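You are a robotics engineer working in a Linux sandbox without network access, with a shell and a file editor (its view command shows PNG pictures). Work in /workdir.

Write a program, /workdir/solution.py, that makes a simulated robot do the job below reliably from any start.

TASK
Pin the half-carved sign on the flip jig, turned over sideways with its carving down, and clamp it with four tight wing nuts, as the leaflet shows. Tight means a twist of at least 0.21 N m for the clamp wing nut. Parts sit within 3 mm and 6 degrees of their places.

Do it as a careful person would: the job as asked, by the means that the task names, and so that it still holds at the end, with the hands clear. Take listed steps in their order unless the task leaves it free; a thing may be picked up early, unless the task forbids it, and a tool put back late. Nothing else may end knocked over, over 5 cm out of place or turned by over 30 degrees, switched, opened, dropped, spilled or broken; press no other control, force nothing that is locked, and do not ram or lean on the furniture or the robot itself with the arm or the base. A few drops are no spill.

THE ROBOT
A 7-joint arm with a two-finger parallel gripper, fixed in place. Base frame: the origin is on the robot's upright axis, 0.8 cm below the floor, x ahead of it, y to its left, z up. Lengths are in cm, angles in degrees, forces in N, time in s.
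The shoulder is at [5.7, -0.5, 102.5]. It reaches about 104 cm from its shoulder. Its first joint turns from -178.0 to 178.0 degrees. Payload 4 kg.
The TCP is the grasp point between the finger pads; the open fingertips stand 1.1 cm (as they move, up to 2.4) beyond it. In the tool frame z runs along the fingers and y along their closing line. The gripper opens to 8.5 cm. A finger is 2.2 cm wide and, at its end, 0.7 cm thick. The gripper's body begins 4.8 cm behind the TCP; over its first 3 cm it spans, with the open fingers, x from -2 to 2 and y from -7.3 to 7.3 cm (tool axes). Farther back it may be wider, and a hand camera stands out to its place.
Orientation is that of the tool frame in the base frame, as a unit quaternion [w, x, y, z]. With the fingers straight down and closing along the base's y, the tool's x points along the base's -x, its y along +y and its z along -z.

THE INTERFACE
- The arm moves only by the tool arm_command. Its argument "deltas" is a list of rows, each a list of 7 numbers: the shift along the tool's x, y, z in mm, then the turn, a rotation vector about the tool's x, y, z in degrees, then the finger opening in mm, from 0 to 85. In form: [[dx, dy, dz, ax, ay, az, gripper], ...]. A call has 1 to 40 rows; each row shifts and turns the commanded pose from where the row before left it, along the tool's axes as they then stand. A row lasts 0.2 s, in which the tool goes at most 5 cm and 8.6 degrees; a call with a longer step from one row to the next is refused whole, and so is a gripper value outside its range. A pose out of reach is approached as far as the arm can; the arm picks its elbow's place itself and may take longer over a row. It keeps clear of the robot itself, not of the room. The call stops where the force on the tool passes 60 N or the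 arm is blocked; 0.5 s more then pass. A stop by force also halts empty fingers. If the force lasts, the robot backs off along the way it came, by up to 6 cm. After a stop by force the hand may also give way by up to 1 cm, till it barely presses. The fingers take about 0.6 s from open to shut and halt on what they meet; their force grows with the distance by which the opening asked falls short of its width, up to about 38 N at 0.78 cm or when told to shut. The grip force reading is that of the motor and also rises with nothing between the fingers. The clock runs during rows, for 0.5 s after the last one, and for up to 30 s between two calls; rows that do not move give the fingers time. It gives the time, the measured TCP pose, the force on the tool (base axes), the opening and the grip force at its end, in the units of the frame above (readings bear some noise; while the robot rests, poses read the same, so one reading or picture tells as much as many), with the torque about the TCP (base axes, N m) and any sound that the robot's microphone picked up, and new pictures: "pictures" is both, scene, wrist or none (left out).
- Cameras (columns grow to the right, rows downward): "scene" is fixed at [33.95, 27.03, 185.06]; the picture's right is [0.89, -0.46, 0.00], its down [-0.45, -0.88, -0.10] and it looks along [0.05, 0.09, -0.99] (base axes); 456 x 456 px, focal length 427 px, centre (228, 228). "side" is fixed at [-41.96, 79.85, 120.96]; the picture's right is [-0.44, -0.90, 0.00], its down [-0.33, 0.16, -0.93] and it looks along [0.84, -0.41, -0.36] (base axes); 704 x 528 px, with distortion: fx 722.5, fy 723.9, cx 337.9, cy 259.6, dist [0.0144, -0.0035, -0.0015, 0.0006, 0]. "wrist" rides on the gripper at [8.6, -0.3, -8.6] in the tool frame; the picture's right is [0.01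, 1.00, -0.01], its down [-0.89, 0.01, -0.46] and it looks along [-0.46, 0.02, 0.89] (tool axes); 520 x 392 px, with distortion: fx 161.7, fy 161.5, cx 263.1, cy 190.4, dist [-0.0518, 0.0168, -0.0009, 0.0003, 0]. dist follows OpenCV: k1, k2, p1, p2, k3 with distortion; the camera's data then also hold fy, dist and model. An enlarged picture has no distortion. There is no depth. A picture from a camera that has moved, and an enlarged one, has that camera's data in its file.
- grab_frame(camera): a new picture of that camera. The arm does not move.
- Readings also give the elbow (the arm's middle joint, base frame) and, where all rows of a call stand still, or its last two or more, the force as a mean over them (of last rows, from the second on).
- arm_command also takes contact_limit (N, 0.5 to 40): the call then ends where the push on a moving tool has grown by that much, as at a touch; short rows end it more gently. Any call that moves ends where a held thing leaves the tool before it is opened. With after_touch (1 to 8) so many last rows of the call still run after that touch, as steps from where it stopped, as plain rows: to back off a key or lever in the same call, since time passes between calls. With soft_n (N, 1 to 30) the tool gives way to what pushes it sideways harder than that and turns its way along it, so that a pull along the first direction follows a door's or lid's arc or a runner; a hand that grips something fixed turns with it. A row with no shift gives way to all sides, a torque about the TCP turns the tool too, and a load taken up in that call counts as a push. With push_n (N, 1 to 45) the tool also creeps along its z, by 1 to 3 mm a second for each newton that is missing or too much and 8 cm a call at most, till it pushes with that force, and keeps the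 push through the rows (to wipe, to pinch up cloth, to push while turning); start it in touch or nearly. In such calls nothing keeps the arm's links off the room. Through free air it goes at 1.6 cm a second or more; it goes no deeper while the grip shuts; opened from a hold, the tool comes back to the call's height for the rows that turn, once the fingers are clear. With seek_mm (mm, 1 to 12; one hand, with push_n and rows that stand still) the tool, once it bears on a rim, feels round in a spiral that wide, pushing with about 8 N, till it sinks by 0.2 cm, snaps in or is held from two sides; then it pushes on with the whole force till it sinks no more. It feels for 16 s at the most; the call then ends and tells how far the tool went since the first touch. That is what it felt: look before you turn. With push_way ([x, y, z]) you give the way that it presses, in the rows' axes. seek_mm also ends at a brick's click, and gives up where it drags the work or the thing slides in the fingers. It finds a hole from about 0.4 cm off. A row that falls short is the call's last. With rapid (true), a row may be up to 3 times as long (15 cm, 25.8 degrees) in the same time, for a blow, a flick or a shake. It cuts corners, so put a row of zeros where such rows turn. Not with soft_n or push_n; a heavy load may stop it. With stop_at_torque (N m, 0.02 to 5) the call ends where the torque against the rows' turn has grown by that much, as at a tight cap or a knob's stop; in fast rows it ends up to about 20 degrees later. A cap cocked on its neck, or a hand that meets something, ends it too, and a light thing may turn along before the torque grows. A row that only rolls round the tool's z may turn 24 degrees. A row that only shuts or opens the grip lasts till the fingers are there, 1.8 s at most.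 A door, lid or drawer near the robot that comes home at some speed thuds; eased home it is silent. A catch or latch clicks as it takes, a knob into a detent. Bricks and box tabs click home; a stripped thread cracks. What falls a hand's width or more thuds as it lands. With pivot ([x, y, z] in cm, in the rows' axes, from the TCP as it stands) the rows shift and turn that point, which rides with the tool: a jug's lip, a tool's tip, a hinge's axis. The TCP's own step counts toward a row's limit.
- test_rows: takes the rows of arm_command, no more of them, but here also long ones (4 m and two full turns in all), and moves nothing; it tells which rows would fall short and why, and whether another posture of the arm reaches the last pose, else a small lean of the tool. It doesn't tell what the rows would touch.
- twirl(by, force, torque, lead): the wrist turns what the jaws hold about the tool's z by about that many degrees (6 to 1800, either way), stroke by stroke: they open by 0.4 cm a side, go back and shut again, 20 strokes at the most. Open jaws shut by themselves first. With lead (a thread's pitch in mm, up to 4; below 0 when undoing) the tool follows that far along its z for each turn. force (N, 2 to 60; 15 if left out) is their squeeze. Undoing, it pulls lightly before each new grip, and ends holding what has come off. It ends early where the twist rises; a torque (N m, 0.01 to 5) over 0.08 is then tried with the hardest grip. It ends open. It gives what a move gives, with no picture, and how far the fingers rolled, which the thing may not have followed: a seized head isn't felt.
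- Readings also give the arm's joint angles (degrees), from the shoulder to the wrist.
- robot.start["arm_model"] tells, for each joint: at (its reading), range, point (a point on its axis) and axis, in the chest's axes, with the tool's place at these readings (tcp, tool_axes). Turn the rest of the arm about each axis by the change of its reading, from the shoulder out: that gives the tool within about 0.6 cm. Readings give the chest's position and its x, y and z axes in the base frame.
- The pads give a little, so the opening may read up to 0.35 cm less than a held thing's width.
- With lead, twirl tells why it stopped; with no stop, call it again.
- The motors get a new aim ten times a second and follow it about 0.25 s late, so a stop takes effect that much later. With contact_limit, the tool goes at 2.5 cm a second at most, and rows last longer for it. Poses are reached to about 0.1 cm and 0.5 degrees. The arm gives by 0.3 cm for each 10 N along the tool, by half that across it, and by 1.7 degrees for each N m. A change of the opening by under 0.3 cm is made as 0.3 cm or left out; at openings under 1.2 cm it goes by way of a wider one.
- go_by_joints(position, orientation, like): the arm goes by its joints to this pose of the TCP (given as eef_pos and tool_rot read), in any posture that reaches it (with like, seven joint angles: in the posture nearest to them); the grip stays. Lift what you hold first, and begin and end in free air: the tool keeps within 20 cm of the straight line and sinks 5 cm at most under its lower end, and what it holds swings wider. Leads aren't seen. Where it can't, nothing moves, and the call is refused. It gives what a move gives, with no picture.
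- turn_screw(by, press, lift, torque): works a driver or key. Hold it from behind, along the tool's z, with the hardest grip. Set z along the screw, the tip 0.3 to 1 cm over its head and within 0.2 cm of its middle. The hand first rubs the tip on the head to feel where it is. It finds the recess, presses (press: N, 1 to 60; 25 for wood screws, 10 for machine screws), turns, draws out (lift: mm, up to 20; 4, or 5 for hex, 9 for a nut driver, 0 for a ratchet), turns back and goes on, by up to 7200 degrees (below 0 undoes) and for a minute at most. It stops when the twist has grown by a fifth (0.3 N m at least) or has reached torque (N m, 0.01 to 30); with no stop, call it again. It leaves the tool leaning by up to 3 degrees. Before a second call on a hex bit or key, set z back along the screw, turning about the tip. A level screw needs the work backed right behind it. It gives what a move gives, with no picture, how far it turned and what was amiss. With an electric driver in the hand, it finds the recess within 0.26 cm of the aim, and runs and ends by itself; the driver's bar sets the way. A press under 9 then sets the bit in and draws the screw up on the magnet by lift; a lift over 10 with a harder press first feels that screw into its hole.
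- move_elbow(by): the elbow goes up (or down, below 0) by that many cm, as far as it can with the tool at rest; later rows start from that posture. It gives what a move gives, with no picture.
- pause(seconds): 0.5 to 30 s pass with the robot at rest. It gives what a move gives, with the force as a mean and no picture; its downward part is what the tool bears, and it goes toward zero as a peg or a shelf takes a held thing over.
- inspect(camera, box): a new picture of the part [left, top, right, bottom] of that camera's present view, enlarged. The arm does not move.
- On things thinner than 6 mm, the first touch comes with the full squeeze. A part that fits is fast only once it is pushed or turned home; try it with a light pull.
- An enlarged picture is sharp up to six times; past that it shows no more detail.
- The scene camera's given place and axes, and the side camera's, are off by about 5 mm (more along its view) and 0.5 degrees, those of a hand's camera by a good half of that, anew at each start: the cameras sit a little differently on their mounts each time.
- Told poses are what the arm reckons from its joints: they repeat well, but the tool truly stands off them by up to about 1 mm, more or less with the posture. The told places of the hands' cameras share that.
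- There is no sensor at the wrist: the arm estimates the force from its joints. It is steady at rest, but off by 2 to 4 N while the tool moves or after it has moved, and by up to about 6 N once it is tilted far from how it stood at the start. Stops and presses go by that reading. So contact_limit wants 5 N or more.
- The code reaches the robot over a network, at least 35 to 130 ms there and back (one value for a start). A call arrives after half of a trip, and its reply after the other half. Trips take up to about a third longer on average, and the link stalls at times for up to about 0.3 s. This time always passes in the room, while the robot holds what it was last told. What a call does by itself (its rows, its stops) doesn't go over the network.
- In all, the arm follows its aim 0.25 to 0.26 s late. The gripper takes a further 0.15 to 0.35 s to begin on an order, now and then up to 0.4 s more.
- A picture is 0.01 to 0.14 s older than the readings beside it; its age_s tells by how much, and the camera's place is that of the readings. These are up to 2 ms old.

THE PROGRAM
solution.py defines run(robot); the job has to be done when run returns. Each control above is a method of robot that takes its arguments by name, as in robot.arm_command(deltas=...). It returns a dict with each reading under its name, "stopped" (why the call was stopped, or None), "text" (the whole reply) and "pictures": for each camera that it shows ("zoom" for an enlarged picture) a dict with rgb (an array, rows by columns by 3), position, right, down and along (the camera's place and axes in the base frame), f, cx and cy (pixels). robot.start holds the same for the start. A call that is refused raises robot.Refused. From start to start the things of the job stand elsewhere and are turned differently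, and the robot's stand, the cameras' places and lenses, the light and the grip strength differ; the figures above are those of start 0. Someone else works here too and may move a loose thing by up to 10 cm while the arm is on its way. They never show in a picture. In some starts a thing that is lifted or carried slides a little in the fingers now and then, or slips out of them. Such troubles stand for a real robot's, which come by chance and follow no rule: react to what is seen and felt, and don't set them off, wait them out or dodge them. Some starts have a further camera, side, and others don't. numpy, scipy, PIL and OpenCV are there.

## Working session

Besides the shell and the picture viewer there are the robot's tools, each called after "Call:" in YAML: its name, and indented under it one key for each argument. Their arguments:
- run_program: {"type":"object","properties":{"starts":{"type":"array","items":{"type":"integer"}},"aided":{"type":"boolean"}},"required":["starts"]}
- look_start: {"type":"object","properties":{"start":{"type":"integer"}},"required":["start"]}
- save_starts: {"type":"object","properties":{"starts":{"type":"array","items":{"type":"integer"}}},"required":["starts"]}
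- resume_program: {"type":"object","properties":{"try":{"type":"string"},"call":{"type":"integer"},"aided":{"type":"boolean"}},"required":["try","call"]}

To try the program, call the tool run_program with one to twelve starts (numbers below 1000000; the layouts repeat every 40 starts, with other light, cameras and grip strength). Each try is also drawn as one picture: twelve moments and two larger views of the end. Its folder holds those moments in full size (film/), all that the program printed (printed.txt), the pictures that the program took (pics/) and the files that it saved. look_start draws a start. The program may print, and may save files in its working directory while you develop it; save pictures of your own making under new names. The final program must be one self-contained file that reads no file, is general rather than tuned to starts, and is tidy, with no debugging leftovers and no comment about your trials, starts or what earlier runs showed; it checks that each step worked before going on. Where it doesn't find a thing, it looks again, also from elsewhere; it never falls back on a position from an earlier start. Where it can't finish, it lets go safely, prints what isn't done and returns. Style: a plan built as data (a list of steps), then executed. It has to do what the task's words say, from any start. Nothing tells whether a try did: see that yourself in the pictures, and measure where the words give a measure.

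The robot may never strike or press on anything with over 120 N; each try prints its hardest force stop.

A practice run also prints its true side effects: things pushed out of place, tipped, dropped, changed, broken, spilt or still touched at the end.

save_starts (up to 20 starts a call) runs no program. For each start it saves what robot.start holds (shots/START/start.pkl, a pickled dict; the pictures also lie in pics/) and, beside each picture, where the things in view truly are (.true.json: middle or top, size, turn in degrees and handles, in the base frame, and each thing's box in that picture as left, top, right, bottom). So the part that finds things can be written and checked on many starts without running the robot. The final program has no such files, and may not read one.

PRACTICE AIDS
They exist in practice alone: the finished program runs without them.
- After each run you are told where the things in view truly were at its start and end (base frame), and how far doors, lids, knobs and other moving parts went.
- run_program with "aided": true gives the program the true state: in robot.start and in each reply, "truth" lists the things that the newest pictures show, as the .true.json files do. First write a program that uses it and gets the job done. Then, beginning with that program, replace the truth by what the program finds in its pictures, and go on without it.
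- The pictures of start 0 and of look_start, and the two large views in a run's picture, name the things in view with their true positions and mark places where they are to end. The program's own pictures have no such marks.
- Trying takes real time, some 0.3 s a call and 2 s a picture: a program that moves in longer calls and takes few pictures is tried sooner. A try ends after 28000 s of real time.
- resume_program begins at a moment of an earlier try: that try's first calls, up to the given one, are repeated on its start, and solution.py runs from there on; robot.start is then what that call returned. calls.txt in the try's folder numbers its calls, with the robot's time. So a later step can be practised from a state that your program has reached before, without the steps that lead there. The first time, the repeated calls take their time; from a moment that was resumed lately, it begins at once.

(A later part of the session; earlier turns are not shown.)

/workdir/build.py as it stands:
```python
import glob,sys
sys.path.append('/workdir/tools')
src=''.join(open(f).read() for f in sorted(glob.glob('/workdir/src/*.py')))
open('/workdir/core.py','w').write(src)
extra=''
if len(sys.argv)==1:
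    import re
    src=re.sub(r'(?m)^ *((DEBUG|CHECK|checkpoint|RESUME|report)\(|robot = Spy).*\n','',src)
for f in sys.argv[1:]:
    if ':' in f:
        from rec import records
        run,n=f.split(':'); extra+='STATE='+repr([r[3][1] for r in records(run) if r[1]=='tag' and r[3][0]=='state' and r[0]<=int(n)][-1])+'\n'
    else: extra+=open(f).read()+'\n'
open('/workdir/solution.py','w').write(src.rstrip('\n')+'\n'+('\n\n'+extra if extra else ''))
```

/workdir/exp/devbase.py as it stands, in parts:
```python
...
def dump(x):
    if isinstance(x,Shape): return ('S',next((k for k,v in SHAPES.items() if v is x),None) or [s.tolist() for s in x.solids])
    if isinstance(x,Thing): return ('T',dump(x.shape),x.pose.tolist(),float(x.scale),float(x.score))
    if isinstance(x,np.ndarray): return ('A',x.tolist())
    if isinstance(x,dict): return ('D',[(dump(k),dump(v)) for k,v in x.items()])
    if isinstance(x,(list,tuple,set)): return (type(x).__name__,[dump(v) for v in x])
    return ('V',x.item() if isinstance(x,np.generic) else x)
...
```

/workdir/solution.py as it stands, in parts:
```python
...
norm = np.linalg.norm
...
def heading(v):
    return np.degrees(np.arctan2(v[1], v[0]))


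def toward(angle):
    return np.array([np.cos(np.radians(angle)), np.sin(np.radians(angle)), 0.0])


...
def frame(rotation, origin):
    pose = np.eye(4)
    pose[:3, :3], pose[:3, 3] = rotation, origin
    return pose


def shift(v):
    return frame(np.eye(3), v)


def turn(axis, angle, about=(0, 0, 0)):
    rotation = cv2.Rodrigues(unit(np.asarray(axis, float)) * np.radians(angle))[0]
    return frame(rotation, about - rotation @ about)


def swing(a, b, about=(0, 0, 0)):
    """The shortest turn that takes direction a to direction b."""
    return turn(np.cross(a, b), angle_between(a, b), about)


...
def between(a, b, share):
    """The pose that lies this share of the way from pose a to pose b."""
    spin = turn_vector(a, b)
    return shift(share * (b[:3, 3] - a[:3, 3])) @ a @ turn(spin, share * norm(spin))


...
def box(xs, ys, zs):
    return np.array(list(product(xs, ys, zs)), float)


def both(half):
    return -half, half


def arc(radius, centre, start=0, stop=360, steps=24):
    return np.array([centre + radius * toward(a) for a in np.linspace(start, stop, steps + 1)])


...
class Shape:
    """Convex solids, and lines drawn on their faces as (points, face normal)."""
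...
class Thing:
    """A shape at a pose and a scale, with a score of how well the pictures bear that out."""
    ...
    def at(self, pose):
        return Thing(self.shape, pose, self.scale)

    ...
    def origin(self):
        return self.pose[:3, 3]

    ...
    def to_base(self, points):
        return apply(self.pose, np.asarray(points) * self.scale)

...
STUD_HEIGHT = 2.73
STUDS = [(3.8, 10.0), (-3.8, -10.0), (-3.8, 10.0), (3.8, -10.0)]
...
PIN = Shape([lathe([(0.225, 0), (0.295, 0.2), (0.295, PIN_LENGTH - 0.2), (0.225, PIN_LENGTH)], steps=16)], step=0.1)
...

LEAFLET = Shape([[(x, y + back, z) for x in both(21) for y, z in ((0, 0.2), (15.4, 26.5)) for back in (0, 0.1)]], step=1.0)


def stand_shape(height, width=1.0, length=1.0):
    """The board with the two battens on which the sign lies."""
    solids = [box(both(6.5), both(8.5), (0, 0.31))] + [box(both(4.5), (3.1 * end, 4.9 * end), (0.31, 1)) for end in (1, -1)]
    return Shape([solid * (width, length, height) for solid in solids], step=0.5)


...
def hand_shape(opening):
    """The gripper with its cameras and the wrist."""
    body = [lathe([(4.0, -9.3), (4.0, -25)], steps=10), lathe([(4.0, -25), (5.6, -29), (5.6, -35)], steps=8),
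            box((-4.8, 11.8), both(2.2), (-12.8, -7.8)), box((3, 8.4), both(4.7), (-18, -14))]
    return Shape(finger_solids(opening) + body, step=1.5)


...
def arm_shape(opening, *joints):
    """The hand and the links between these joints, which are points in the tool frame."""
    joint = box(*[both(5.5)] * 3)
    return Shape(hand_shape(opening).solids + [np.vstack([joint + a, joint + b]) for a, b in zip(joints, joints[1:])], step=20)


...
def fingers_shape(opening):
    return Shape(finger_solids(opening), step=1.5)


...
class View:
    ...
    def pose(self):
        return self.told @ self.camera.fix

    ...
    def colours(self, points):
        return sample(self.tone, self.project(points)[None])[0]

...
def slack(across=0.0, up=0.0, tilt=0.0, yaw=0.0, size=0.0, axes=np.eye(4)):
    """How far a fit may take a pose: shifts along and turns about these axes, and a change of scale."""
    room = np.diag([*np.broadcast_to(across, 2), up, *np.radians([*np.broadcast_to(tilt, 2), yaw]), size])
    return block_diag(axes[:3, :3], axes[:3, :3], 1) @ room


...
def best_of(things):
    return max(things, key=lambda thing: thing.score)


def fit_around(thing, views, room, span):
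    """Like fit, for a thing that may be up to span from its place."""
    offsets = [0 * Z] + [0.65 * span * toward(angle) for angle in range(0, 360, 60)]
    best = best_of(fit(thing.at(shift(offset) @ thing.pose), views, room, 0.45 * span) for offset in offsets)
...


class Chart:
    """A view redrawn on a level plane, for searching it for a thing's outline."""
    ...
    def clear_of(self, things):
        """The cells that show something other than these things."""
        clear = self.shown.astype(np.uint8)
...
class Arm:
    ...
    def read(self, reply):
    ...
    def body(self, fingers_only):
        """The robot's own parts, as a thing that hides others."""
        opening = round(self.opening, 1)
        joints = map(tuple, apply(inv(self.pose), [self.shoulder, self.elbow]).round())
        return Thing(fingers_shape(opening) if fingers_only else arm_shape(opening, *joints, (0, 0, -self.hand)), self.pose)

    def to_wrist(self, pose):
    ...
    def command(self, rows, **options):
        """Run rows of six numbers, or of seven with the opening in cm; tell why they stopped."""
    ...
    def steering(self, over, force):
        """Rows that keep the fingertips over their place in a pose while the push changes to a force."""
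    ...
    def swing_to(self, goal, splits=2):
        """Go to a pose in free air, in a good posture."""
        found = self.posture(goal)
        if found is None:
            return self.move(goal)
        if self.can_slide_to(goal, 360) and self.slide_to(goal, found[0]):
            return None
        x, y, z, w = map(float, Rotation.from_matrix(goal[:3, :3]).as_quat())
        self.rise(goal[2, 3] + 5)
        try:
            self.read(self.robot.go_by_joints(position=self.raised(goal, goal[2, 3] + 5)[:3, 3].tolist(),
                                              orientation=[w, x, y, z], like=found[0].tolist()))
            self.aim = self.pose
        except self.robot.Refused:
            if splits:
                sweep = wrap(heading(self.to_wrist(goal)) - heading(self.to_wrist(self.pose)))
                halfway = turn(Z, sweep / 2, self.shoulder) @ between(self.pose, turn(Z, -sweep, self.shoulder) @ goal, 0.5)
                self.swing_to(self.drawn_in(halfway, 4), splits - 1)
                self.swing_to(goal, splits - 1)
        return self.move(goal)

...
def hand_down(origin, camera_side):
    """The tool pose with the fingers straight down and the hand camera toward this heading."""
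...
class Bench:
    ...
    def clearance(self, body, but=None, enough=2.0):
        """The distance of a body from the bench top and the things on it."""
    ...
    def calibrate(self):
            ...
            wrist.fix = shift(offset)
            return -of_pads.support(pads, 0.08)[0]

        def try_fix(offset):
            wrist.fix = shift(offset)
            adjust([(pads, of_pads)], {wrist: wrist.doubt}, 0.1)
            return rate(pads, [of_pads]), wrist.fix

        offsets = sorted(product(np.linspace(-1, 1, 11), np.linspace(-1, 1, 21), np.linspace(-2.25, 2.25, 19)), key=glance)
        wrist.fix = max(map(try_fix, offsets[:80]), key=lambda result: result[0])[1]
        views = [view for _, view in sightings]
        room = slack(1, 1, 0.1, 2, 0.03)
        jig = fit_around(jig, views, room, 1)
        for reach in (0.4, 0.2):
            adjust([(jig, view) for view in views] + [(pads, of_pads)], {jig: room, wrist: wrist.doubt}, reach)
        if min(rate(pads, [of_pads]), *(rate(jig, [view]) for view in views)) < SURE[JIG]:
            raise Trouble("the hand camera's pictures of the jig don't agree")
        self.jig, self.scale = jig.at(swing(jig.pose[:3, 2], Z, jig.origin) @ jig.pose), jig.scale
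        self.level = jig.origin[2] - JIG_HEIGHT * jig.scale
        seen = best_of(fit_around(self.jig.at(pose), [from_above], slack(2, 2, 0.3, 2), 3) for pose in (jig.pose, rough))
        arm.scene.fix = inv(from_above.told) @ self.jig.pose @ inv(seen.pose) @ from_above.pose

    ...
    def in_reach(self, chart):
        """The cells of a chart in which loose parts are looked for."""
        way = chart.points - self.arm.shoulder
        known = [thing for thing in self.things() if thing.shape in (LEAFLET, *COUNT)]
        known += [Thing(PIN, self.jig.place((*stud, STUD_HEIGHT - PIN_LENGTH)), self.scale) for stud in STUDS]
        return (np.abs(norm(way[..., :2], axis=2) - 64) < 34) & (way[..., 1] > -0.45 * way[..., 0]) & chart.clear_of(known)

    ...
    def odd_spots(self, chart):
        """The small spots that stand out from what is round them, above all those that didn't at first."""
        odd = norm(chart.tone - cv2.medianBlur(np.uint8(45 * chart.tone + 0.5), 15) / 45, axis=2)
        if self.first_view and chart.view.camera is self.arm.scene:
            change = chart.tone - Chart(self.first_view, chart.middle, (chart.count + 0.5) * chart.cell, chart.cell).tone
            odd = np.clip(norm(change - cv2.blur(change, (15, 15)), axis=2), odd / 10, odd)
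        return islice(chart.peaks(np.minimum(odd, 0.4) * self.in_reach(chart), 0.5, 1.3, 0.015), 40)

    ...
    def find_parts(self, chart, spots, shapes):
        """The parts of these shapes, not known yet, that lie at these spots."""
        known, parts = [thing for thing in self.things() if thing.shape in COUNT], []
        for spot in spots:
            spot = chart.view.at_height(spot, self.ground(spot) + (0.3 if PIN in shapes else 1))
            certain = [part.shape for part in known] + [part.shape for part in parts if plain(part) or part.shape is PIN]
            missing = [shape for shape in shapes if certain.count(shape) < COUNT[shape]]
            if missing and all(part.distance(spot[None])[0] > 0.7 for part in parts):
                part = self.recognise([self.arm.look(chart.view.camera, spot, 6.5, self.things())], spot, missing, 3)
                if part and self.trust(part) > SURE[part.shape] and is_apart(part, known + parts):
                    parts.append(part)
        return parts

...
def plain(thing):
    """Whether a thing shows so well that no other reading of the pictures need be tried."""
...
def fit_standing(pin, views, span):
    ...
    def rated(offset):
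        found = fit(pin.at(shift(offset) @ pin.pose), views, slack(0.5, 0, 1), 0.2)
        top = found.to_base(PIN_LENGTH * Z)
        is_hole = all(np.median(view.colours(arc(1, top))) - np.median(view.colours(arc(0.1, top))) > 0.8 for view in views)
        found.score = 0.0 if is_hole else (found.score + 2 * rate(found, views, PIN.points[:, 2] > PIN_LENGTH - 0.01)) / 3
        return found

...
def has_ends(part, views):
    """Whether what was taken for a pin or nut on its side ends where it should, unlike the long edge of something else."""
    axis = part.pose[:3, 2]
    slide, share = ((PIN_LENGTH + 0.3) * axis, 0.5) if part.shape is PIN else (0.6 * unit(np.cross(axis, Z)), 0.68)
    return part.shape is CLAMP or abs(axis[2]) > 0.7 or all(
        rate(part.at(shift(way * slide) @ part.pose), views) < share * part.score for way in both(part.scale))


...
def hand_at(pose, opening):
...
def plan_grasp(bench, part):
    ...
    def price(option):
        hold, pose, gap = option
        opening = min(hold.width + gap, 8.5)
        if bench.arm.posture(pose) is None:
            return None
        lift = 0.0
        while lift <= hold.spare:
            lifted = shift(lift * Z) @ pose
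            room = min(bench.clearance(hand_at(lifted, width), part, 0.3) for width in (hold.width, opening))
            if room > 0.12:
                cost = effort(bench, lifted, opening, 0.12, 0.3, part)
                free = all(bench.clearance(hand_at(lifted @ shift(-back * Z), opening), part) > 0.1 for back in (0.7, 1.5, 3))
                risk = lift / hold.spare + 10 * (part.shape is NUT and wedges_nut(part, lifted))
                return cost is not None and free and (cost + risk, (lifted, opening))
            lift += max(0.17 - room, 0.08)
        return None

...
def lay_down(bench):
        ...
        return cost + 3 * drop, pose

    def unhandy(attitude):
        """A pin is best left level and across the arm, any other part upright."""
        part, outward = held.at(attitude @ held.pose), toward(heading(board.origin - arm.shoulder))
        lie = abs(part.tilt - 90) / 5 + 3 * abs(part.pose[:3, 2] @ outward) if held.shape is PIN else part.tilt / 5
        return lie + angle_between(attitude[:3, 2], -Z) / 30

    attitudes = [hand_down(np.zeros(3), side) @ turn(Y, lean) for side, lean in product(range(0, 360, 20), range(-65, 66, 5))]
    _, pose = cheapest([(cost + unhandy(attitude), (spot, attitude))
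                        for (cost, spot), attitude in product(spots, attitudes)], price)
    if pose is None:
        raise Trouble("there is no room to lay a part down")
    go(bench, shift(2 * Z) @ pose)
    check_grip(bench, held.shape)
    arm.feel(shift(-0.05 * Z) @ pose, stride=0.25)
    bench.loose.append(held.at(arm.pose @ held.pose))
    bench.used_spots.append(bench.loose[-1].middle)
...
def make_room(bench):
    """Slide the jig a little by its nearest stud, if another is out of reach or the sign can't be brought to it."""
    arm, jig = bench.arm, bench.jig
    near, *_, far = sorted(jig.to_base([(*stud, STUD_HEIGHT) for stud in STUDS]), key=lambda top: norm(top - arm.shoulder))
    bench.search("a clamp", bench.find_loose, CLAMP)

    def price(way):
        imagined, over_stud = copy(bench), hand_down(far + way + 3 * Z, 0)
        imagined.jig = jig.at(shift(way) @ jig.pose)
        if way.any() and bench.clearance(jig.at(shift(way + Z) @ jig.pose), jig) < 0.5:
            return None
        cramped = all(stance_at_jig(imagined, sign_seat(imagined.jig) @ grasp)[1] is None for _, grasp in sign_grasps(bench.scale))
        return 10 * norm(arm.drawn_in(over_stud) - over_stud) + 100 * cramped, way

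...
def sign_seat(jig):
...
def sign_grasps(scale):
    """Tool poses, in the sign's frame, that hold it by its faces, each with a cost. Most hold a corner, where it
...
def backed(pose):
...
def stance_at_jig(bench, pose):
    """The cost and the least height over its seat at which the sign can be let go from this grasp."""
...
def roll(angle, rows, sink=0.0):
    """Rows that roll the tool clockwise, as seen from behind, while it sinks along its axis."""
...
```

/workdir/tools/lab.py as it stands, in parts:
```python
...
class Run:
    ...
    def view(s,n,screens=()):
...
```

```bash
cd /workdir && sed -n 1680,2263p solution.py
```

```text
def sign_grasps(scale):
    """Tool poses, in the sign's frame, that hold it by its faces, each with a cost. Most hold a corner, where it
    will overhang the jig's riser; those that hold the middle of a side serve to turn it round on its battens."""
    grasps = []
    for x, y, up, slant in product((1, -1), (1, -1), (1, -1), range(5, 90, 10)):
        outward = toward(90 - slant)
        tip = np.array([RISER_HALF_WIDTH * scale + 0.35 + PAD_HALF_WIDTH * outward[1], 5.2 * scale, 0])
        if not 20 < slant < 80:
            tip = outward * min((SIGN_HALF[:2] * scale - 2) / outward[:2])
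        inward = -outward * (x, y, 0)
        grasps.append((abs(slant - 47) / 15, frame(np.column_stack([np.cross(up * Z, inward), up * Z, inward]),
                                                   tip * (x, y, 0) - fingertip(1.2) * inward)))
    return grasps


def levered(bench, pose, pitch, tipped=0.0):
    """The tool pose and the opening with which a hand that points down by pitch pinches the sign, while the sign
    is tipped up over its far batten. Pose is the flat grasp of the lying sign; tipped by pitch, it is flat again."""
    thickness, ahead, askew = 2 * SIGN_HALF[2] * bench.scale, pose[:3, 2], np.radians(pitch - tipped)
    hinge, under = np.cross(Z, ahead), pose[:3, 3] - thickness / 2 * Z
    width = (thickness + fingertip(thickness) * np.sin(askew)) / np.cos(askew)
    far = max((corner - under) @ ahead for corner in bench.stand.corners if corner[2] > bench.stand.middle[2])
    pinch = turn(hinge, pitch - tipped, under) @ shift((width - thickness) / 2 * Z) @ pose
    return turn(hinge, tipped, under + far * ahead) @ pinch, width


def backed(pose):
    return pose @ shift(-3.5 * Z)


def stoop_path(bench, pose):
    """Poses that lead from high up, with the fingers down, to above a more level pose.
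    On that way a held sign clears the bench, and its weight doesn't twist it in the fingers."""
    arm = bench.arm
    top = frame((swing(pose[:3, 2], -Z) @ pose)[:3, :3], arm.shoulder + 54 * toward(heading(pose[:3, 3] - arm.shoulder)))
    path = [between(top, pose, share) for share in np.linspace(0, 1, 7)]
    return [arm.drawn_in(shift((bench.safe_height - 18.5 * way[2, 2] - way[2, 3]) * Z) @ way) for way in path]


def path_cost(arm, path):
    """How awkward a path is at its worst; None if the arm can't follow it."""
    postures = []
    for posture in map(arm.posture, path):
        if posture is None or postures and np.abs(posture[0] - postures[-1][0]).max() > 70:
            return None
        postures.append(posture)
    return max(cost for _, cost in postures)


def straighten_up(bench):
    arm = bench.arm
    if arm.pose[2, 2] > -0.85:
        top, *path = stoop_path(bench, arm.aim)
        arm.step(top, 2.5, 6, path[::-1])


def stoop_to(bench, pose):
    top, *path = stoop_path(bench, pose)
    straighten_up(bench)
    bench.arm.travel(top, top[2, 3] - 8)
    bench.arm.move(pose, 2.5, 6, path)


def lever_path(bench, pose, pitch, tipped):
    """Poses that lead from the pinch on the lying sign to the flat grasp of the tipped one."""
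    return [levered(bench, pose, pitch + share * (tipped - pitch), share * tipped)[0] for share in np.linspace(0, 1, 4)]


def stance_at_stand(bench, pose):
    """The cost of taking the sign or laying it down in this flat grasp, with the least pitch of the hand
    and the least tip of the sign that it takes. A steeply tipped sign would shove its stand away."""
    def is_clear(way, need=0.25):
        return bench.clearance(hand_at(way, width + 1), bench.sign, 0.3) > need

    for pitch in (6, 12, 18, 26, 34):
        pinch, width = levered(bench, pose, pitch)
        if effort(bench, pinch, width + 1, 0.25, 0.3, bench.sign) is None:
            continue
        coming = path_cost(bench.arm, [pinch, backed(pinch), *stoop_path(bench, backed(pinch))[::-1]])
        sagging = turn(np.cross(pose[:3, 2], Z), 5, pinch[:3, 3]) @ pinch
        if coming is None or not (is_clear(backed(pinch)) and is_clear(sagging, 0) and is_clear(backed(sagging), 0)):
            continue
        for tipped in (*range(14, pitch, 4), pitch):
            path = lever_path(bench, pose, pitch, tipped)
            going = path_cost(bench.arm, path + stoop_path(bench, path[-1])[::-1])
            if going is not None and (tipped == pitch or all(map(is_clear, path[1:]))):
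                return max(coming, going) + (pitch / 18) ** 3 + (tipped / 17) ** 3, pitch, tipped
    return np.inf, None, None


def stance_at_jig(bench, pose):
    """The cost and the least height over its seat at which the sign can be let go from this grasp."""
    cost = path_cost(bench.arm, [pose, backed(pose), *stoop_path(bench, pose)[::-1]])
    for lift in np.linspace(0.1, (PIN_LENGTH - PIN_DEPTH) * bench.scale - 0.45, 7) if cost is not None else ():
        if all(bench.clearance(hand_at(shift(lift * Z) @ way, 2.2), bench.sign, 0.3) > 0.17 for way in (pose, backed(pose))):
            return cost + lift ** 2 + 10 * max(0, lift - 1.6), lift
    return np.inf, None


def plan_sign(bench):
    """How to take the sign from its battens: the grasp and, if it isn't to go to the jig in that grasp,
    the pose in which to lay it back on the battens, on the cheapest way to a better one."""
    sign, (own, grasps) = bench.sign, zip(*sign_grasps(bench.scale))
    middle = [*bench.stand.origin[:2], sign.origin[2]]
    places = [sign.pose] + [frame((turn(Z, angle) @ sign.pose)[:3, :3], middle) for angle in range(15, 360, 15)]
    at_jig = np.array([stance_at_jig(bench, sign_seat(bench.jig) @ grasp)[0] for grasp in grasps])
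    at_stand = np.array([[stance_at_stand(bench, place @ grasp)[0] for grasp in grasps] for place in places])
    thereabouts = np.mean([np.minimum(np.roll(at_stand, off, axis=0), at_stand + 6) for off in (-1, 0, 0, 1)], axis=0)
    regrasp = [4 + 6 * sum(norm(turn_vector(place, used)) < 8 for used in bench.used_turns) for place in places]
    onward = own + at_jig
    for _ in places:
        by_way_of = (at_stand + (regrasp + np.min(thereabouts + onward, axis=1))[:, None])[1:]
        onward = own + np.minimum(at_jig, by_way_of.min(axis=0))
    k = np.argmin(at_stand[0] + onward)
    if at_stand[0, k] + onward[k] == np.inf:
        raise Trouble("there is no room to bring the sign to the jig")
    return grasps[k], None if at_jig[k] <= by_way_of[:, k].min() else places[1 + by_way_of[:, k].argmin()]


def sign_views(bench, points, margin=1.5):
    return [bench.arm.look(camera, points, margin) for camera in (bench.arm.scene, bench.arm.wrist)]


def measure_sign(bench, views):
    sign = bench.sign
    guesses = [sign.at(turn(Z, yaw, sign.origin) @ sign.pose) for yaw in (0, -6, 6)]
    sign = best_of(fit_around(guess, views, slack(0.5, 0.3, 0.1, 3), 2) for guess in guesses)
    if is_missing(sign, views, SURE[SIGN] - 0.1, SIGN.drawn):
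        raise Trouble("the sign is not where it was seen")
    bench.sign = sign


def find_stand(bench, views):
    """The stand under the sign, of which only the rim shows, and that in shadow."""
    foot, height = [*bench.sign.origin[:2], bench.level], bench.sign.corners[:, 2].min() - bench.level
    shapes = [stand_shape(height, *sizes) for sizes in product((1, 0.95, 1.05), repeat=2)]
    turned = [Thing(shapes[0], standing(foot, yaw)) for yaw in range(0, 180, 3)]
    offsets = box(np.linspace(-4, 4, 25), np.linspace(-4, 4, 25), [0])
    totals = sum(Chart(view.without_shadows(), foot + Z, 16, 0.15, 1.4).matches(turned, offsets) for view in views)
    totals = totals - norm(offsets, axis=1) ** 2 / 2
    yaw, offset = np.unravel_index(totals.argmax(), totals.shape)
    return best_of(fit(Thing(shape, shift(offsets[offset]) @ turned[yaw].pose), views, slack(1, 0, 0, 5), 0.4)
                   for shape in shapes)


def measure_stand(bench):
    """Look under the sign from three sides, and at it from above."""
    arm, sign = bench.arm, bench.sign
    arm.grip(8.5)
    views = [view_from(bench, sign.origin - 3 * Z, [heading(arm.shoulder - sign.origin) + side], 13, 14)
             for side in (70, 0, -70)] + [arm.look(arm.scene, sign.corners, 6)]
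    for view in views:
        view.screens[1:] = [bench.jig]
    measure_sign(bench, views)
    for view in views:
        view.screens.append(bench.sign)
    bench.stand = find_stand(bench, views)


def approach_sign(bench):
    """Bring the hand before the sign; give the grasp, the path that lifts it, and where to lay it back, if at all."""
    measure_stand(bench)
    sign = bench.sign
    grasp, turned = plan_sign(bench)
    _, pitch, tipped = stance_at_stand(bench, sign.pose @ grasp)
    pinch, width = levered(bench, sign.pose @ grasp, pitch)
    bench.arm.grip(width + 1)
    stoop_to(bench, shift(5 * Z) @ backed(pinch))
    measure_sign(bench, sign_views(bench, sign.corners, 3))
    if norm(bench.sign.corners - sign.corners, axis=1).max() > 0.9:
        raise Trouble("the sign has been moved")
    return grasp, lever_path(bench, bench.sign.pose @ grasp, pitch, tipped), turned


def take_sign(bench):
    """Lift the sign off its battens; give the pose in which it has to be laid back there, if any."""
    arm = bench.arm
    grasp, (pinch, *path), turned = approach_sign(bench)
    for goal in (backed(pinch), pinch):
        if not arm.reach(goal):
            arm.step(backed(arm.aim))
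            raise Trouble("the hand met something on its way to the sign")
    arm.grip(0)
    bench.held, bench.sign = bench.sign.at(inv(grasp)), None
    arm.move(shift(3 * Z) @ path[-1], 0.5, 2, path)
    check_grip(bench, SIGN)
    return turned


def look_at_sign(bench):
    """Measure how the sign lies in the fingers, and where the jig stands, with both cameras."""
    arm, jig = bench.arm, bench.jig.at(bench.jig.pose)
    check_grip(bench, SIGN)
    sign = bench.held.at(arm.pose @ bench.held.pose)
    over_jig = norm((sign.origin - jig.origin)[:2]) < 8
    views = sign_views(bench, np.vstack([sign.corners, jig.corners]) if over_jig else sign.corners)
    views[1].camera = own = Camera("wrist", arm.wrist.lens, slack(0.15, 0.15, 0.3, 0.3))
    own.fix = arm.wrist.fix
    room, pads = slack(0.5, 0.2, 1, 3), apply(arm.pose, 1.4 * Z)
    found = fit(sign, views, room, 0.35)
    if not plain(found):
        found = best_of([found] + [fit_around(sign.at(turn(Z, angle, pads) @ sign.pose), views, room, 0.8)
                                   for angle in range(-24, 25, 4)])
    if over_jig:
        jig_views = [copy(view) for view in views]
        for view in jig_views:
            view.screens = [*view.screens, found]
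        jig = fit_around(jig, jig_views[:1], slack(0.3, 0, 0, 1), 0.6)
        adjust([(found, view) for view in views] + [(jig, view) for view in jig_views],
               {found: room, jig: slack(0.3, 0, 0, 1), own: own.doubt}, 0.2)
        if is_missing(jig, jig_views, SURE[JIG] - 0.1):
            raise Trouble("the jig is not where it was")
        bench.move_jig(jig)
    else:
        adjust([(found, view) for view in views], {found: room, own: own.doubt}, 0.2)
    if is_missing(found, views, SURE[SIGN] - 0.1):
        raise Trouble("the sign doesn't lie in the fingers as it should")
    bench.held = found.at(inv(arm.pose) @ found.pose)


def release_sign(bench, opening):
    arm = bench.arm
    arm.grip(opening)
    bench.held = None
    arm.step(backed(arm.aim), stride=0.6)
    straighten_up(bench)


def rest_sign(bench, place):
    """Lay the sign back on its battens, in about this pose."""
    arm = bench.arm

    def price(angle):
        lying = place @ turn(Z, angle)
        pose = lying @ inv(bench.held.pose)
        pose = swing(pose[:3, 1], Z * np.sign(pose[2, 1]), pose[:3, 3]) @ pose
        pose[2, 3] = lying[2, 3]
        cost, pitch, tipped = stance_at_stand(bench, pose)
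        return cost, (lying, pose, pitch, tipped)

    _, best = cheapest([(abs(angle) / 2, angle) for angle in range(-180, 180, 5)], price)
    if best is None:
        raise Trouble("there is no room to lay the sign down")
    lying, pose, pitch, tipped = best
    *path, pinch = lever_path(bench, pose, pitch, tipped)[::-1]
    stoop_to(bench, shift(2 * Z) @ path[0])
    check_grip(bench, SIGN)
    arm.step(pinch, 0.4, 2, path)
    bench.sign = bench.held.at(lying)
    bench.used_turns.append(lying)
    release_sign(bench, levered(bench, pose, pitch)[1] + 1)


def thread_sign(bench):
    """Lower the held sign onto the pins and let go of it."""
    arm, pin_tops = bench.arm, (PIN_LENGTH - PIN_DEPTH) * bench.scale
    stoop_to(bench, shift((pin_tops + 1.5) * Z) @ sign_seat(bench.jig) @ inv(bench.held.pose))
    for seek in (0, 2, 3):
        for height in (0.8, 0.3, 0.25):
            look_at_sign(bench)
            pose = sign_seat(bench.jig) @ inv(bench.held.pose)
            arm.settle(shift((pin_tops + height) * Z) @ pose, bench.held.to_base([(*hole, 0) for hole in HOLES]))
        lift = stance_at_jig(bench, pose)[1] or pin_tops - 0.7
        if seek:
            arm.press(6, seek=seek)
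        if arm.reach(shift((pose[2, 3] + lift - arm.aim[2, 3]) * Z) @ arm.aim, 0.12):
            bench.fitted[SIGN] = bench.held.at(sign_seat(bench.jig))
            return release_sign(bench, 2.2)
        arm.step(shift((pose[2, 3] + pin_tops + 1.5 - arm.aim[2, 3]) * Z) @ arm.aim, 0.4)
    raise Trouble("the sign doesn't go onto the pins")


def fit_sign(bench):
    """Turn the sign over, put it on the pins and press it down."""
    for _ in range(9):
        if SIGN in bench.fitted:
            return check_sign(bench)
        turned = take_sign(bench)
        look_at_sign(bench)
        if turned is None:
            thread_sign(bench)
        else:
            rest_sign(bench, turned)
    raise Trouble("the sign could not be got into a good grip")


def check_sign(bench):
    """See that the sign is on the pins with its arrow the right way, and feel that it lies on the jig."""
    sign = bench.fitted[SIGN]
    view = view_from(bench, sign.origin + 8 * Z, [heading(bench.arm.pose[:3, 0])], 9, but=sign)
    seen = fit_around(sign, [view], slack(0.5, 1, 1, 2), 1.5)
    if rate(seen, [view], SIGN.drawn) < 0.5 or norm((seen.origin - sign.origin)[:2]) > 1.2:
        raise Trouble("the sign doesn't lie on the pins as it should")
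    proud = press_home(bench, bench.jig.to_base(2 * SIGN_HALF[2] * Z), PIN_LENGTH - PIN_DEPTH)
    if abs(proud) > 0.3:
        raise Trouble("the sign doesn't lie flat on the jig")


# ---------------------------------------------------------------- clamps

def clamp_yaw(stud):
    """The turn against the jig that points a clamp's long toe at the sign."""
    return 180 if stud[1] > 0 else 0


def clamp_seat(jig, stud):
    return jig.place((*stud, 0)) @ turn(Z, clamp_yaw(stud))


def clamp_is_true(bench, stud, across, angle):
    """Measure a clamp against the jig; tell whether it is within so many cm and degrees of its seat."""
    clamp, side = bench.fitted[CLAMP, stud], heading(bench.arm.pose[:3, 0])
    for sides in ([side], [side - 90, side + 90]):
        view = view_from(bench, clamp.middle, sides, clamp.radius + 1, but=clamp)
        jig = look_at_jig(bench, clamp.origin, [clamp])
        seen = fit_around(clamp, [view], slack(0.4, 0.02, 0.5, 5), 1.2)
        if seen.score > SURE[CLAMP] - 0.1:
            bench.fitted[CLAMP, stud] = seen
            off = inv(clamp_seat(jig, stud)) @ seen.pose
            return norm(off[:2, 3]) < across and abs(heading(off[:3, 0])) < angle
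    if (NUT, stud) not in bench.fitted:
        del bench.fitted[CLAMP, stud]
    raise Trouble("a clamp doesn't lie flat over its stud")


def set_clamp(bench, stud):
    """Bring the held clamp, which is over its stud, to its seat, with a hair of play to the sign, and let go of it."""
    seat = clamp_seat(bench.jig, stud) @ shift(-0.05 * Y)
    pose = bench.arm.leaned(seat @ inv(bench.held.pose), seat[:3, 3])
    lift = 0.1 + seat[2, 3] - bench.held.at(pose @ bench.held.pose).corners[:, 2].min()
    bench.arm.settle(shift(lift * Z) @ pose, [bench.held.origin])
    bench.fitted[CLAMP, stud] = bench.held.at(seat)
    let_go(bench)


def thread_clamp(bench, stud):
    """Fetch a clamp and lower it over a stud, a little back from the sign."""
    arm, mouth = bench.arm, np.array([*stud, STUD_HEIGHT]) + 0.45 * np.sign(stud[1]) * Y
    go(bench, arm.drawn_in(shift((STUD_HEIGHT + 2) * Z) @ fetch(bench, CLAMP, [clamp_seat(bench.jig, stud)])))
    for seek in (0, 2, 3):
        pose = line_up(bench, mouth, clamp_yaw(stud))
        if seek:
            arm.press(8, seek=seek)
        floor = pose[2, 3] - STUD_HEIGHT * bench.scale
        arm.reach(shift((floor + 0.3 - arm.aim[2, 3]) * Z) @ arm.aim, 0.2)
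        if arm.pose[2, 3] < floor + 0.7:
            return
        arm.move(shift(2 * Z) @ pose, 0.6)
    raise Trouble("a clamp doesn't go over its stud")


def fit_clamp(bench, stud):
    """Put a clamp over a stud, with its long toe on the sign."""
    if (CLAMP, stud) not in bench.fitted:
        thread_clamp(bench, stud)
        set_clamp(bench, stud)
    for _ in range(3):
        if clamp_is_true(bench, stud, 0.17, 3):
            return
        clamp = bench.fitted.pop((CLAMP, stud))
        bench.loose.append(clamp)
        grasp(bench, clamp)
        set_clamp(bench, stud)
    raise Trouble("a clamp doesn't stay in its place")


# ---------------------------------------------------------------- wing nuts

TIGHT = 0.42  # N m over the twist of the running nut; twice what is asked, as the reading is rough
CLEAR_OF_WINGS = 4.2  # the opening at which the fingers can turn round a nut
WING_PLAY = 20  # degrees by which the wings lag behind the fingers that turn them


def roll(angle, rows, sink=0.0):
    """Rows that roll the tool clockwise, as seen from behind, while it sinks along its axis."""
    return [[0, 0, sink / rows, 0, 0, angle / rows]] * rows


def is_on_thread(arm):
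    """Pull lightly at the nut that the hand bears on; tell whether it holds."""
    start = arm.pose[2, 3]
    for _ in range(8):
        arm.command([[0, 0, -0.15, 0, 0, 0]] + roll(0, 2))
        if arm.force[2] < -5 or arm.pose[2, 3] > start + 0.2:
            break
    holding = arm.force[2] < -5 or arm.pose[2, 3] < start + 0.2
    arm.command([[0, 0, 0.2 * holding, 0, 0, 0]])
    return holding


def start_nut(bench, stud):
    """Set a nut on a stud and give it its first turn."""
    arm, mouth = bench.arm, (*stud, STUD_HEIGHT)
    seats = [bench.jig.place(mouth) @ turn(Z, yaw) for yaw in range(0, 360, 15)]
    go(bench, shift(2 * Z) @ fetch(bench, NUT, seats, wound=110))
    for _ in range(3):
        pose = line_up(bench, mouth)
        arm.press(5)
        arm.command(arm.steering(pose, 5) + roll(240, 20), push_n=5, pivot=bench.held.origin.tolist(), stop_at_torque=0.5)
        nut = arm.pose @ bench.held.pose
        if is_on_thread(arm):
            break
        arm.step(shift(2 * Z) @ arm.aim, 0.3)
        go(bench, shift(2 * Z) @ pose)
    else:
        raise Trouble("a nut doesn't take its thread")
    check_grip(bench, NUT)
    bench.fitted[NUT, stud] = bench.held.at(standing([*bench.jig.to_base(mouth)[:2], nut[2, 3]], heading(nut[:3, 0])))
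    arm.grip(CLEAR_OF_WINGS)
    bench.held = None


def fork(arm, nut, over, wound=75):
    """The tool pose that has a nut's wings between the pads and the fingertips so many cm over its foot,
    with the arm's last joint wound to about this angle."""
    tips = nut.to_base(over * Z)
    poses = [arm.leaned(hand_down(tips + fingertip(1.4) * Z, heading(nut.pose[:3, 0]) - WING_PLAY + half), tips + 0.3 * Z)
             for half in (0, 180)]
    return min(poses, key=lambda pose: abs(arm.posture(pose)[0][6] - wound) if arm.posture(pose) else np.inf)


def over_clamp(bench, nut):
    return nut.origin[2] - bench.jig.to_base(CLAMP_HEIGHT * Z)[2]


def follow_nut(bench, nut):
    """Note how far the hand has turned a nut on."""
    turned = (heading(nut.pose[:3, 0]) - heading(bench.arm.pose[:3, 0]) - WING_PLAY - 5) % 180 + 5
    nut.pose = shift(-min(PITCH * nut.scale * turned / 360, over_clamp(bench, nut)) * Z) @ nut.pose @ turn(Z, -turned)


def tighten(bench, nut, running_twist):
    """Grip a nut hard and turn it on in small steps; tell whether it got tight.
    The longer it resists, the harder the hand bears on it, so that the jig doesn't turn along."""
    arm = bench.arm
    pose = arm.leaned(hand_down(fork(arm, nut, 0.55)[:3, 3], heading(arm.pose[:3, 0]) + 14), nut.to_base(0.85 * Z))
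    arm.step(pose)
    arm.settle(pose, [fingertip(1.4) * Z])
    arm.grip(0)
    if arm.opening < GRIP_WIDTHS[NUT][0] * nut.scale:
        raise Trouble("the fingers don't find a nut on its stud")
    twists, push, tight = [0.0], 10, False
    while not tight and len(twists) < (12 if np.mean(twists[-3:]) > 0.15 else 6) and arm.miss(pose) < 0.7:
        arm.command(arm.steering(pose, push) + roll(3, 1) + roll(0, 2), push_n=push)
        twists.append(arm.torque[2] - running_twist)
        tight = np.mean(twists[-2:]) > TIGHT or len(twists) > 7 and np.mean(twists[-6:]) > 0.7 * TIGHT
        push = min(push + 4 * int(twists[-1] > 0.2), 26)
    nut.pose = standing(nut.origin, heading(arm.pose[:3, 0]) + WING_PLAY)
    if push > 14:
        arm.command(arm.steering(pose, 10) + roll(0, 2), push_n=10)
    arm.command(roll(-6, 1) + arm.steering(pose, 2), push_n=2)
    return tight


def wind_nut(bench, stud):
    """Run a nut down in half turns, with its wings loosely between the fingers, and tighten it."""
    arm, nut, running = bench.arm, bench.fitted[NUT, stud], [0.1]
    if arm.miss(fork(arm, nut, 0.6)) > 2:
        arm.grip(CLEAR_OF_WINGS)
        go(bench, fork(arm, nut, 0.6))
    for _ in range(30):
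        pose = fork(arm, nut, 0.6)
        back = (heading(pose[:3, 0]) - heading(arm.pose[:3, 0]) + 45) % 360 - 45
        arm.command([[0] * 6 + [CLEAR_OF_WINGS]] + roll(-back, int(abs(back) / 13) + 1))
        arm.step(pose)
        stopped = arm.command([[0] * 6 + [1.5 * nut.scale]] + roll(180, 15, PITCH * nut.scale / 2), stop_at_torque=0.3)
        follow_nut(bench, nut)
        if not stopped and arm.miss(pose) < 0.5 and arm.torque[2] < np.median(running) + 0.3 and len(running) < 17:
            running.append(arm.torque[2])
        elif tighten(bench, nut, np.median(running)):
            return let_go(bench)
    raise Trouble("a nut doesn't get tight")


def look_at_nut(bench, stud):
    """Measure the nut on a stud from two sides."""
    nut, seat = bench.fitted[NUT, stud], bench.jig.to_base((*stud, CLAMP_HEIGHT))
    side = heading(bench.arm.pose[:3, 0])
    views = [view_from(bench, nut.middle, sides, nut.radius + 1, 3, nut) for sides in ([side], [side - 90, side + 90])]
    guesses = [nut.at(standing(seat + up * Z, yaw)) for up in (0, 0.25, 0.5, 0.75) for yaw in range(0, 180, 20)]
    rough = best_of(fit(guess, views, slack(0.1, 0.3, 0, 10), 0.25) for guess in guesses)
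    seen = bench.fitted[NUT, stud] = fit_around(rough, views, slack(0.3, 0.3, 0, 10), 0.4)
    if seen.score < SURE[NUT] - 0.1:
        del bench.fitted[NUT, stud]
        raise Trouble("there is no nut on a stud")


def free_clamp(bench, stud):
    """Undo a nut by a part of a turn and set the clamp under it right."""
    arm, nut = bench.arm, bench.fitted[NUT, stud]
    arm.grip(CLEAR_OF_WINGS)
    go(bench, fork(arm, nut, 0.55, wound=-60))
    arm.grip(0)
    arm.command(arm.steering(arm.pose, 8) + roll(-20, 6) + roll(-100, 10), push_n=8)
    arm.press(2, arm.pose)
    let_go(bench)
    del bench.fitted[NUT, stud]
    try:
        fit_clamp(bench, stud)
    finally:
        bench.fitted[NUT, stud] = nut


def fit_nut(bench, stud):
    """Screw a wing nut down tight on a clamp."""
    if (NUT, stud) in bench.fitted:
        look_at_nut(bench, stud)
    else:
        start_nut(bench, stud)
    wind_nut(bench, stud)
    if abs(over_clamp(bench, bench.fitted[NUT, stud])) > 0.25:
        look_at_nut(bench, stud)
    if over_clamp(bench, bench.fitted[NUT, stud]) > 0.3:
        raise Trouble("a nut has jammed short of its clamp")
    if not clamp_is_true(bench, stud, 0.23, 4.5):
        free_clamp(bench, stud)
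        raise Trouble("a clamp had shifted under its nut")


# ---------------------------------------------------------------- the plan

Step = namedtuple("Step", "name action arguments")

PLAN = ([Step("find the things", survey, ()), Step("make room to work", make_room, ())]
        + [Step(f"put in pin {k}", fit_pin, (hole,)) for k, hole in enumerate(HOLES, 1)]
        + [Step("turn the sign over onto the pins", fit_sign, ())]
        + [Step(f"put on clamp {k}", fit_clamp, (stud,)) for k, stud in enumerate(STUDS, 1)]
        + [Step(f"screw down nut {k}", fit_nut, (stud,)) for k, stud in enumerate(STUDS, 1)])

ATTEMPTS = 9


def free_hand(bench):
    """Lift the hand clear of the work and put down what it holds."""
    arm = bench.arm
    if bench.held and arm.opening < 0.25:
        bench.held = None
    if not bench.held:
        arm.grip(min(arm.opening + 1, 8.5))
    arm.step(arm.raised(arm.pose, arm.pose[2, 3] + 3), 0.5)
    if bench.held and bench.held.shape is SIGN:
        rest_sign(bench, shift((bench.stand.corners[:, 2].max() - bench.level + SIGN_HALF[2] * bench.scale) * Z)
                  @ bench.stand.pose)
    elif bench.held:
        lay_down(bench)
    straighten_up(bench)
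    arm.rise(bench.safe_height + 4)


def carry_out(bench, step):
    """Try a step; after trouble, free the hand, look over the bench and try again. Tell whether it was done."""
    for attempt in range(ATTEMPTS):
        try:
            if attempt:
                free_hand(bench)
            if attempt and step.action is not survey:
                survey_again(bench)
            step.action(bench, *step.arguments)
            return True
        except Exception as trouble:
            print(f"{step.name}: {trouble}")
    return False


def withdraw(bench):
    """End with the hand empty and clear. What can't be put in a good place is lowered till it rests, and let go."""
    arm = bench.arm
    try:
        free_hand(bench)
    except Exception as trouble:
        print(f"clear the hand: {trouble}")
        if bench.held:
            arm.feel(shift((bench.level - arm.pose[2, 3]) * Z) @ arm.pose)
            let_go(bench)
        arm.rise(bench.safe_height)


def run(robot):
    bench = Bench(Arm(robot))
    left = list(PLAN)
    while left and carry_out(bench, left[0]):
        del left[0]
    withdraw(bench)
    print("Not done: " + ", ".join(step.name for step in left) if left else "The sign is pinned and clamped.")
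```

```bash
cd /workdir && cp solution.py /tmp/before.py && cat > /tmp/wrap.py <<'EOF'
import glob
pairs = [
("for z in ((0, 0.2)", None),
]
edits = [
('LEAFLET = Shape([[(x, y + back, z) for x in both(21) for y, z in ((0, 0.2), (15.4, 26.5)) for back in (0, 0.1)]], step=1.0)',
 'LEAFLET = Shape(\n    [[(x, y + back, z) for x in both(21) for y, z in ((0, 0.2), (15.4, 26.5)) for back in (0, 0.1)]], step=1.0)'),
('    solids = [box(both(6.5), both(8.5), (0, 0.31))] + [box(both(4.5), (3.1 * end, 4.9 * end), (0.31, 1)) for end in (1, -1)]',
 '    solids = ([box(both(6.5), both(8.5), (0, 0.31))]\n              + [box(both(4.5), (3.1 * end, 4.9 * end), (0.31, 1)) for end in (1, -1)])'),
('    return Shape(hand_shape(opening).solids + [np.vstack([joint + a, joint + b]) for a, b in zip(joints, joints[1:])], step=20)',
 '    return Shape(hand_shape(opening).solids + [np.vstack([joint + a, joint + b]) for a, b in zip(joints, joints[1:])],\n                 step=20)'),
('        return Thing(fingers_shape(opening) if fingers_only else arm_shape(opening, *joints, (0, 0, -self.hand)), self.pose)',
 '        return Thing(fingers_shape(opening) if fingers_only else arm_shape(opening, *joints, (0, 0, -self.hand)),\n                     self.pose)'),
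('                halfway = turn(Z, sweep / 2, self.shoulder) @ between(self.pose, turn(Z, -sweep, self.shoulder) @ goal, 0.5)',
 '                halfway = (turn(Z, sweep / 2, self.shoulder)\n                           @ between(self.pose, turn(Z, -sweep, self.shoulder) @ goal, 0.5))'),
('        offsets = sorted(product(np.linspace(-1, 1, 11), np.linspace(-1, 1, 21), np.linspace(-2.25, 2.25, 19)), key=glance)',
 '        offsets = sorted(product(np.linspace(-1, 1, 11), np.linspace(-1, 1, 21), np.linspace(-2.25, 2.25, 19)),\n                         key=glance)'),
('        seen = best_of(fit_around(self.jig.at(pose), [from_above], slack(2, 2, 0.3, 2), 3) for pose in (jig.pose, rough))',
 '        seen = best_of(fit_around(self.jig.at(pose), [from_above], slack(2, 2, 0.3, 2), 3)\n                       for pose in (jig.pose, rough))'),
('        return (np.abs(norm(way[..., :2], axis=2) - 64) < 34) & (way[..., 1] > -0.45 * way[..., 0]) & chart.clear_of(known)',
 '        return ((np.abs(norm(way[..., :2], axis=2) - 64) < 34) & (way[..., 1] > -0.45 * way[..., 0])\n                & chart.clear_of(known))'),
('            change = chart.tone - Chart(self.first_view, chart.middle, (chart.count + 0.5) * chart.cell, chart.cell).tone',
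 '            change = chart.tone - Chart(self.first_view, chart.middle,\n                                        (chart.count + 0.5) * chart.cell, chart.cell).tone'),
('            certain = [part.shape for part in known] + [part.shape for part in parts if plain(part) or part.shape is PIN]',
 '            certain = ([part.shape for part in known]\n                       + [part.shape for part in parts if plain(part) or part.shape is PIN])'),
('        is_hole = all(np.median(view.colours(arc(1, top))) - np.median(view.colours(arc(0.1, top))) > 0.8 for view in views)',
 '        is_hole = all(np.median(view.colours(arc(1, top))) - np.median(view.colours(arc(0.1, top))) > 0.8\n                      for view in views)'),
('                free = all(bench.clearance(hand_at(lifted @ shift(-back * Z), opening), part) > 0.1 for back in (0.7, 1.5, 3))',
 '                free = all(bench.clearance(hand_at(lifted @ shift(-back * Z), opening), part) > 0.1\n                           for back in (0.7, 1.5, 3))'),
('    attitudes = [hand_down(np.zeros(3), side) @ turn(Y, lean) for side, lean in product(range(0, 360, 20), range(-65, 66, 5))]',
 '    attitudes = [hand_down(np.zeros(3), side) @ turn(Y, lean)\n                 for side, lean in product(range(0, 360, 20), range(-65, 66, 5))]'),
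('    near, *_, far = sorted(jig.to_base([(*stud, STUD_HEIGHT) for stud in STUDS]), key=lambda top: norm(top - arm.shoulder))',
 '    near, *_, far = sorted(jig.to_base([(*stud, STUD_HEIGHT) for stud in STUDS]),\n                           key=lambda top: norm(top - arm.shoulder))'),
('        cramped = all(stance_at_jig(imagined, sign_seat(imagined.jig) @ grasp)[1] is None for _, grasp in sign_grasps(bench.scale))',
 '        cramped = all(stance_at_jig(imagined, sign_seat(imagined.jig) @ grasp)[1] is None\n                      for _, grasp in sign_grasps(bench.scale))'),
('    top = frame((swing(pose[:3, 2], -Z) @ pose)[:3, :3], arm.shoulder + 54 * toward(heading(pose[:3, 3] - arm.shoulder)))',
 '    top = frame((swing(pose[:3, 2], -Z) @ pose)[:3, :3],\n                arm.shoulder + 54 * toward(heading(pose[:3, 3] - arm.shoulder)))'),
('        if all(bench.clearance(hand_at(shift(lift * Z) @ way, 2.2), bench.sign, 0.3) > 0.17 for way in (pose, backed(pose))):',
 '        if all(bench.clearance(hand_at(shift(lift * Z) @ way, 2.2), bench.sign, 0.3) > 0.17\n               for way in (pose, backed(pose))):'),
('        arm.command(arm.steering(pose, 5) + roll(240, 20), push_n=5, pivot=bench.held.origin.tolist(), stop_at_torque=0.5)',
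 '        arm.command(arm.steering(pose, 5) + roll(240, 20),\n                    push_n=5, pivot=bench.held.origin.tolist(), stop_at_torque=0.5)'),
]
for a, b in edits:
    hits = [f for f in glob.glob('src/*.py') if a in open(f).read()]
    if len(hits) != 1:
        print("MISS", len(hits), a[:80]); continue
    s = open(hits[0]).read(); open(hits[0], 'w').write(s.replace(a, b))
EOF
python3 /tmp/wrap.py && python3 build.py && python3 - <<'EOF'
import ast
print(ast.dump(ast.parse(open('/tmp/before.py').read())) == ast.dump(ast.parse(open('/workdir/solution.py').read())))
EOF
sed -i 's/"""Whether what was taken for a pin or nut on its side ends where it should, unlike the long edge of something else."""/"""Whether what was taken for a pin or nut on its side ends where it should, unlike a longer edge."""/' src/*.py && python3 build.py && awk 'length>120' solution.py | wc -l && python3 -c "import solution" && sed -n 838,892p solution.py
```

```text
True
2
            return self.move(goal)
        if self.can_slide_to(goal, 360) and self.slide_to(goal, found[0]):
            return None
        x, y, z, w = map(float, Rotation.from_matrix(goal[:3, :3]).as_quat())
        self.rise(goal[2, 3] + 5)
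        try:
            self.read(self.robot.go_by_joints(position=self.raised(goal, goal[2, 3] + 5)[:3, 3].tolist(),
                                              orientation=[w, x, y, z], like=found[0].tolist()))
            self.aim = self.pose
        except self.robot.Refused:
            if splits:
                sweep = wrap(heading(self.to_wrist(goal)) - heading(self.to_wrist(self.pose)))
                halfway = (turn(Z, sweep / 2, self.shoulder)
                           @ between(self.pose, turn(Z, -sweep, self.shoulder) @ goal, 0.5))
                self.swing_to(self.drawn_in(halfway, 4), splits - 1)
                self.swing_to(goal, splits - 1)
        return self.move(goal)

    def travel(self, goal, height):
        """Go to a pose by way of a safe height."""
        self.rise(height)
        self.swing_to(self.raised(goal, height))
        if not self.is_at(goal):
            self.move(goal)


def hand_down(origin, camera_side):
    """The tool pose with the fingers straight down and the hand camera toward this heading."""
    return standing(origin, camera_side) @ turn(X, 180)


# ---------------------------------------------------------------- finding things

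SURE = {JIG: 0.6, BOARD: 0.55, SIGN: 0.6, LEAFLET: 0.45, CLAMP: 0.6, NUT: 0.45, PIN: 0.45}

COUNT = {PIN: len(HOLES), CLAMP: len(STUDS), NUT: len(STUDS)}

USUAL_LIES = {
    CLAMP: [turn(Z, yaw) for yaw in range(0, 360, 8)],
    NUT: [turn(Z, yaw) for yaw in range(0, 180, 15)],
    PIN: []}
ODD_LIES = {
    CLAMP: [turn(Z, yaw) @ turn(X, pitch) @ turn(Y, roll) for yaw in range(0, 360, 8) for pitch, roll in
            ((0, 90), (0, -90), (0, 180), (22, 0), (-22, 0), (0, 40), (0, -40), (0, 135), (0, -135))],
    NUT: [turn(Z, yaw) @ turn(X, tilt) @ turn(Z, spin) for spin in range(0, 180, 30)
          for tilt in (30, 62, 85, 127, 153, 180) for yaw in range(0, 360 if tilt < 180 else 30, 15)],
    PIN: [turn(Z, yaw) @ turn(X, 90) for yaw in range(0, 180, 6)]}


class Bench:
    """What is known of the things on the bench.

    Loose parts lie about, fitted ones are on the jig, and the held one has its pose in the tool frame.
    """
```

```bash
cd /workdir && awk 'length>120' solution.py; grep -n "truth\|print(\|open(\|import " solution.py
```

```text
        found.score = 0.0 if is_hole else (found.score + 2 * rate(found, views, PIN.points[:, 2] > PIN_LENGTH - 0.01)) / 3
    poses = [arm.leaned(hand_down(tips + fingertip(1.4) * Z, heading(nut.pose[:3, 0]) - WING_PLAY + half), tips + 0.3 * Z)
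7:from collections import namedtuple
8:from copy import copy
9:from functools import lru_cache
10:from itertools import islice, product
12:import cv2
13:import numpy as np
14:from scipy.linalg import block_diag
15:from scipy.spatial import ConvexHull
16:from scipy.spatial.transform import Rotation
2258:            print(f"{step.name}: {trouble}")
2268:        print(f"clear the hand: {trouble}")
2281:    print("Not done: " + ", ".join(step.name for step in left) if left else "The sign is pinned and clamped.")
```

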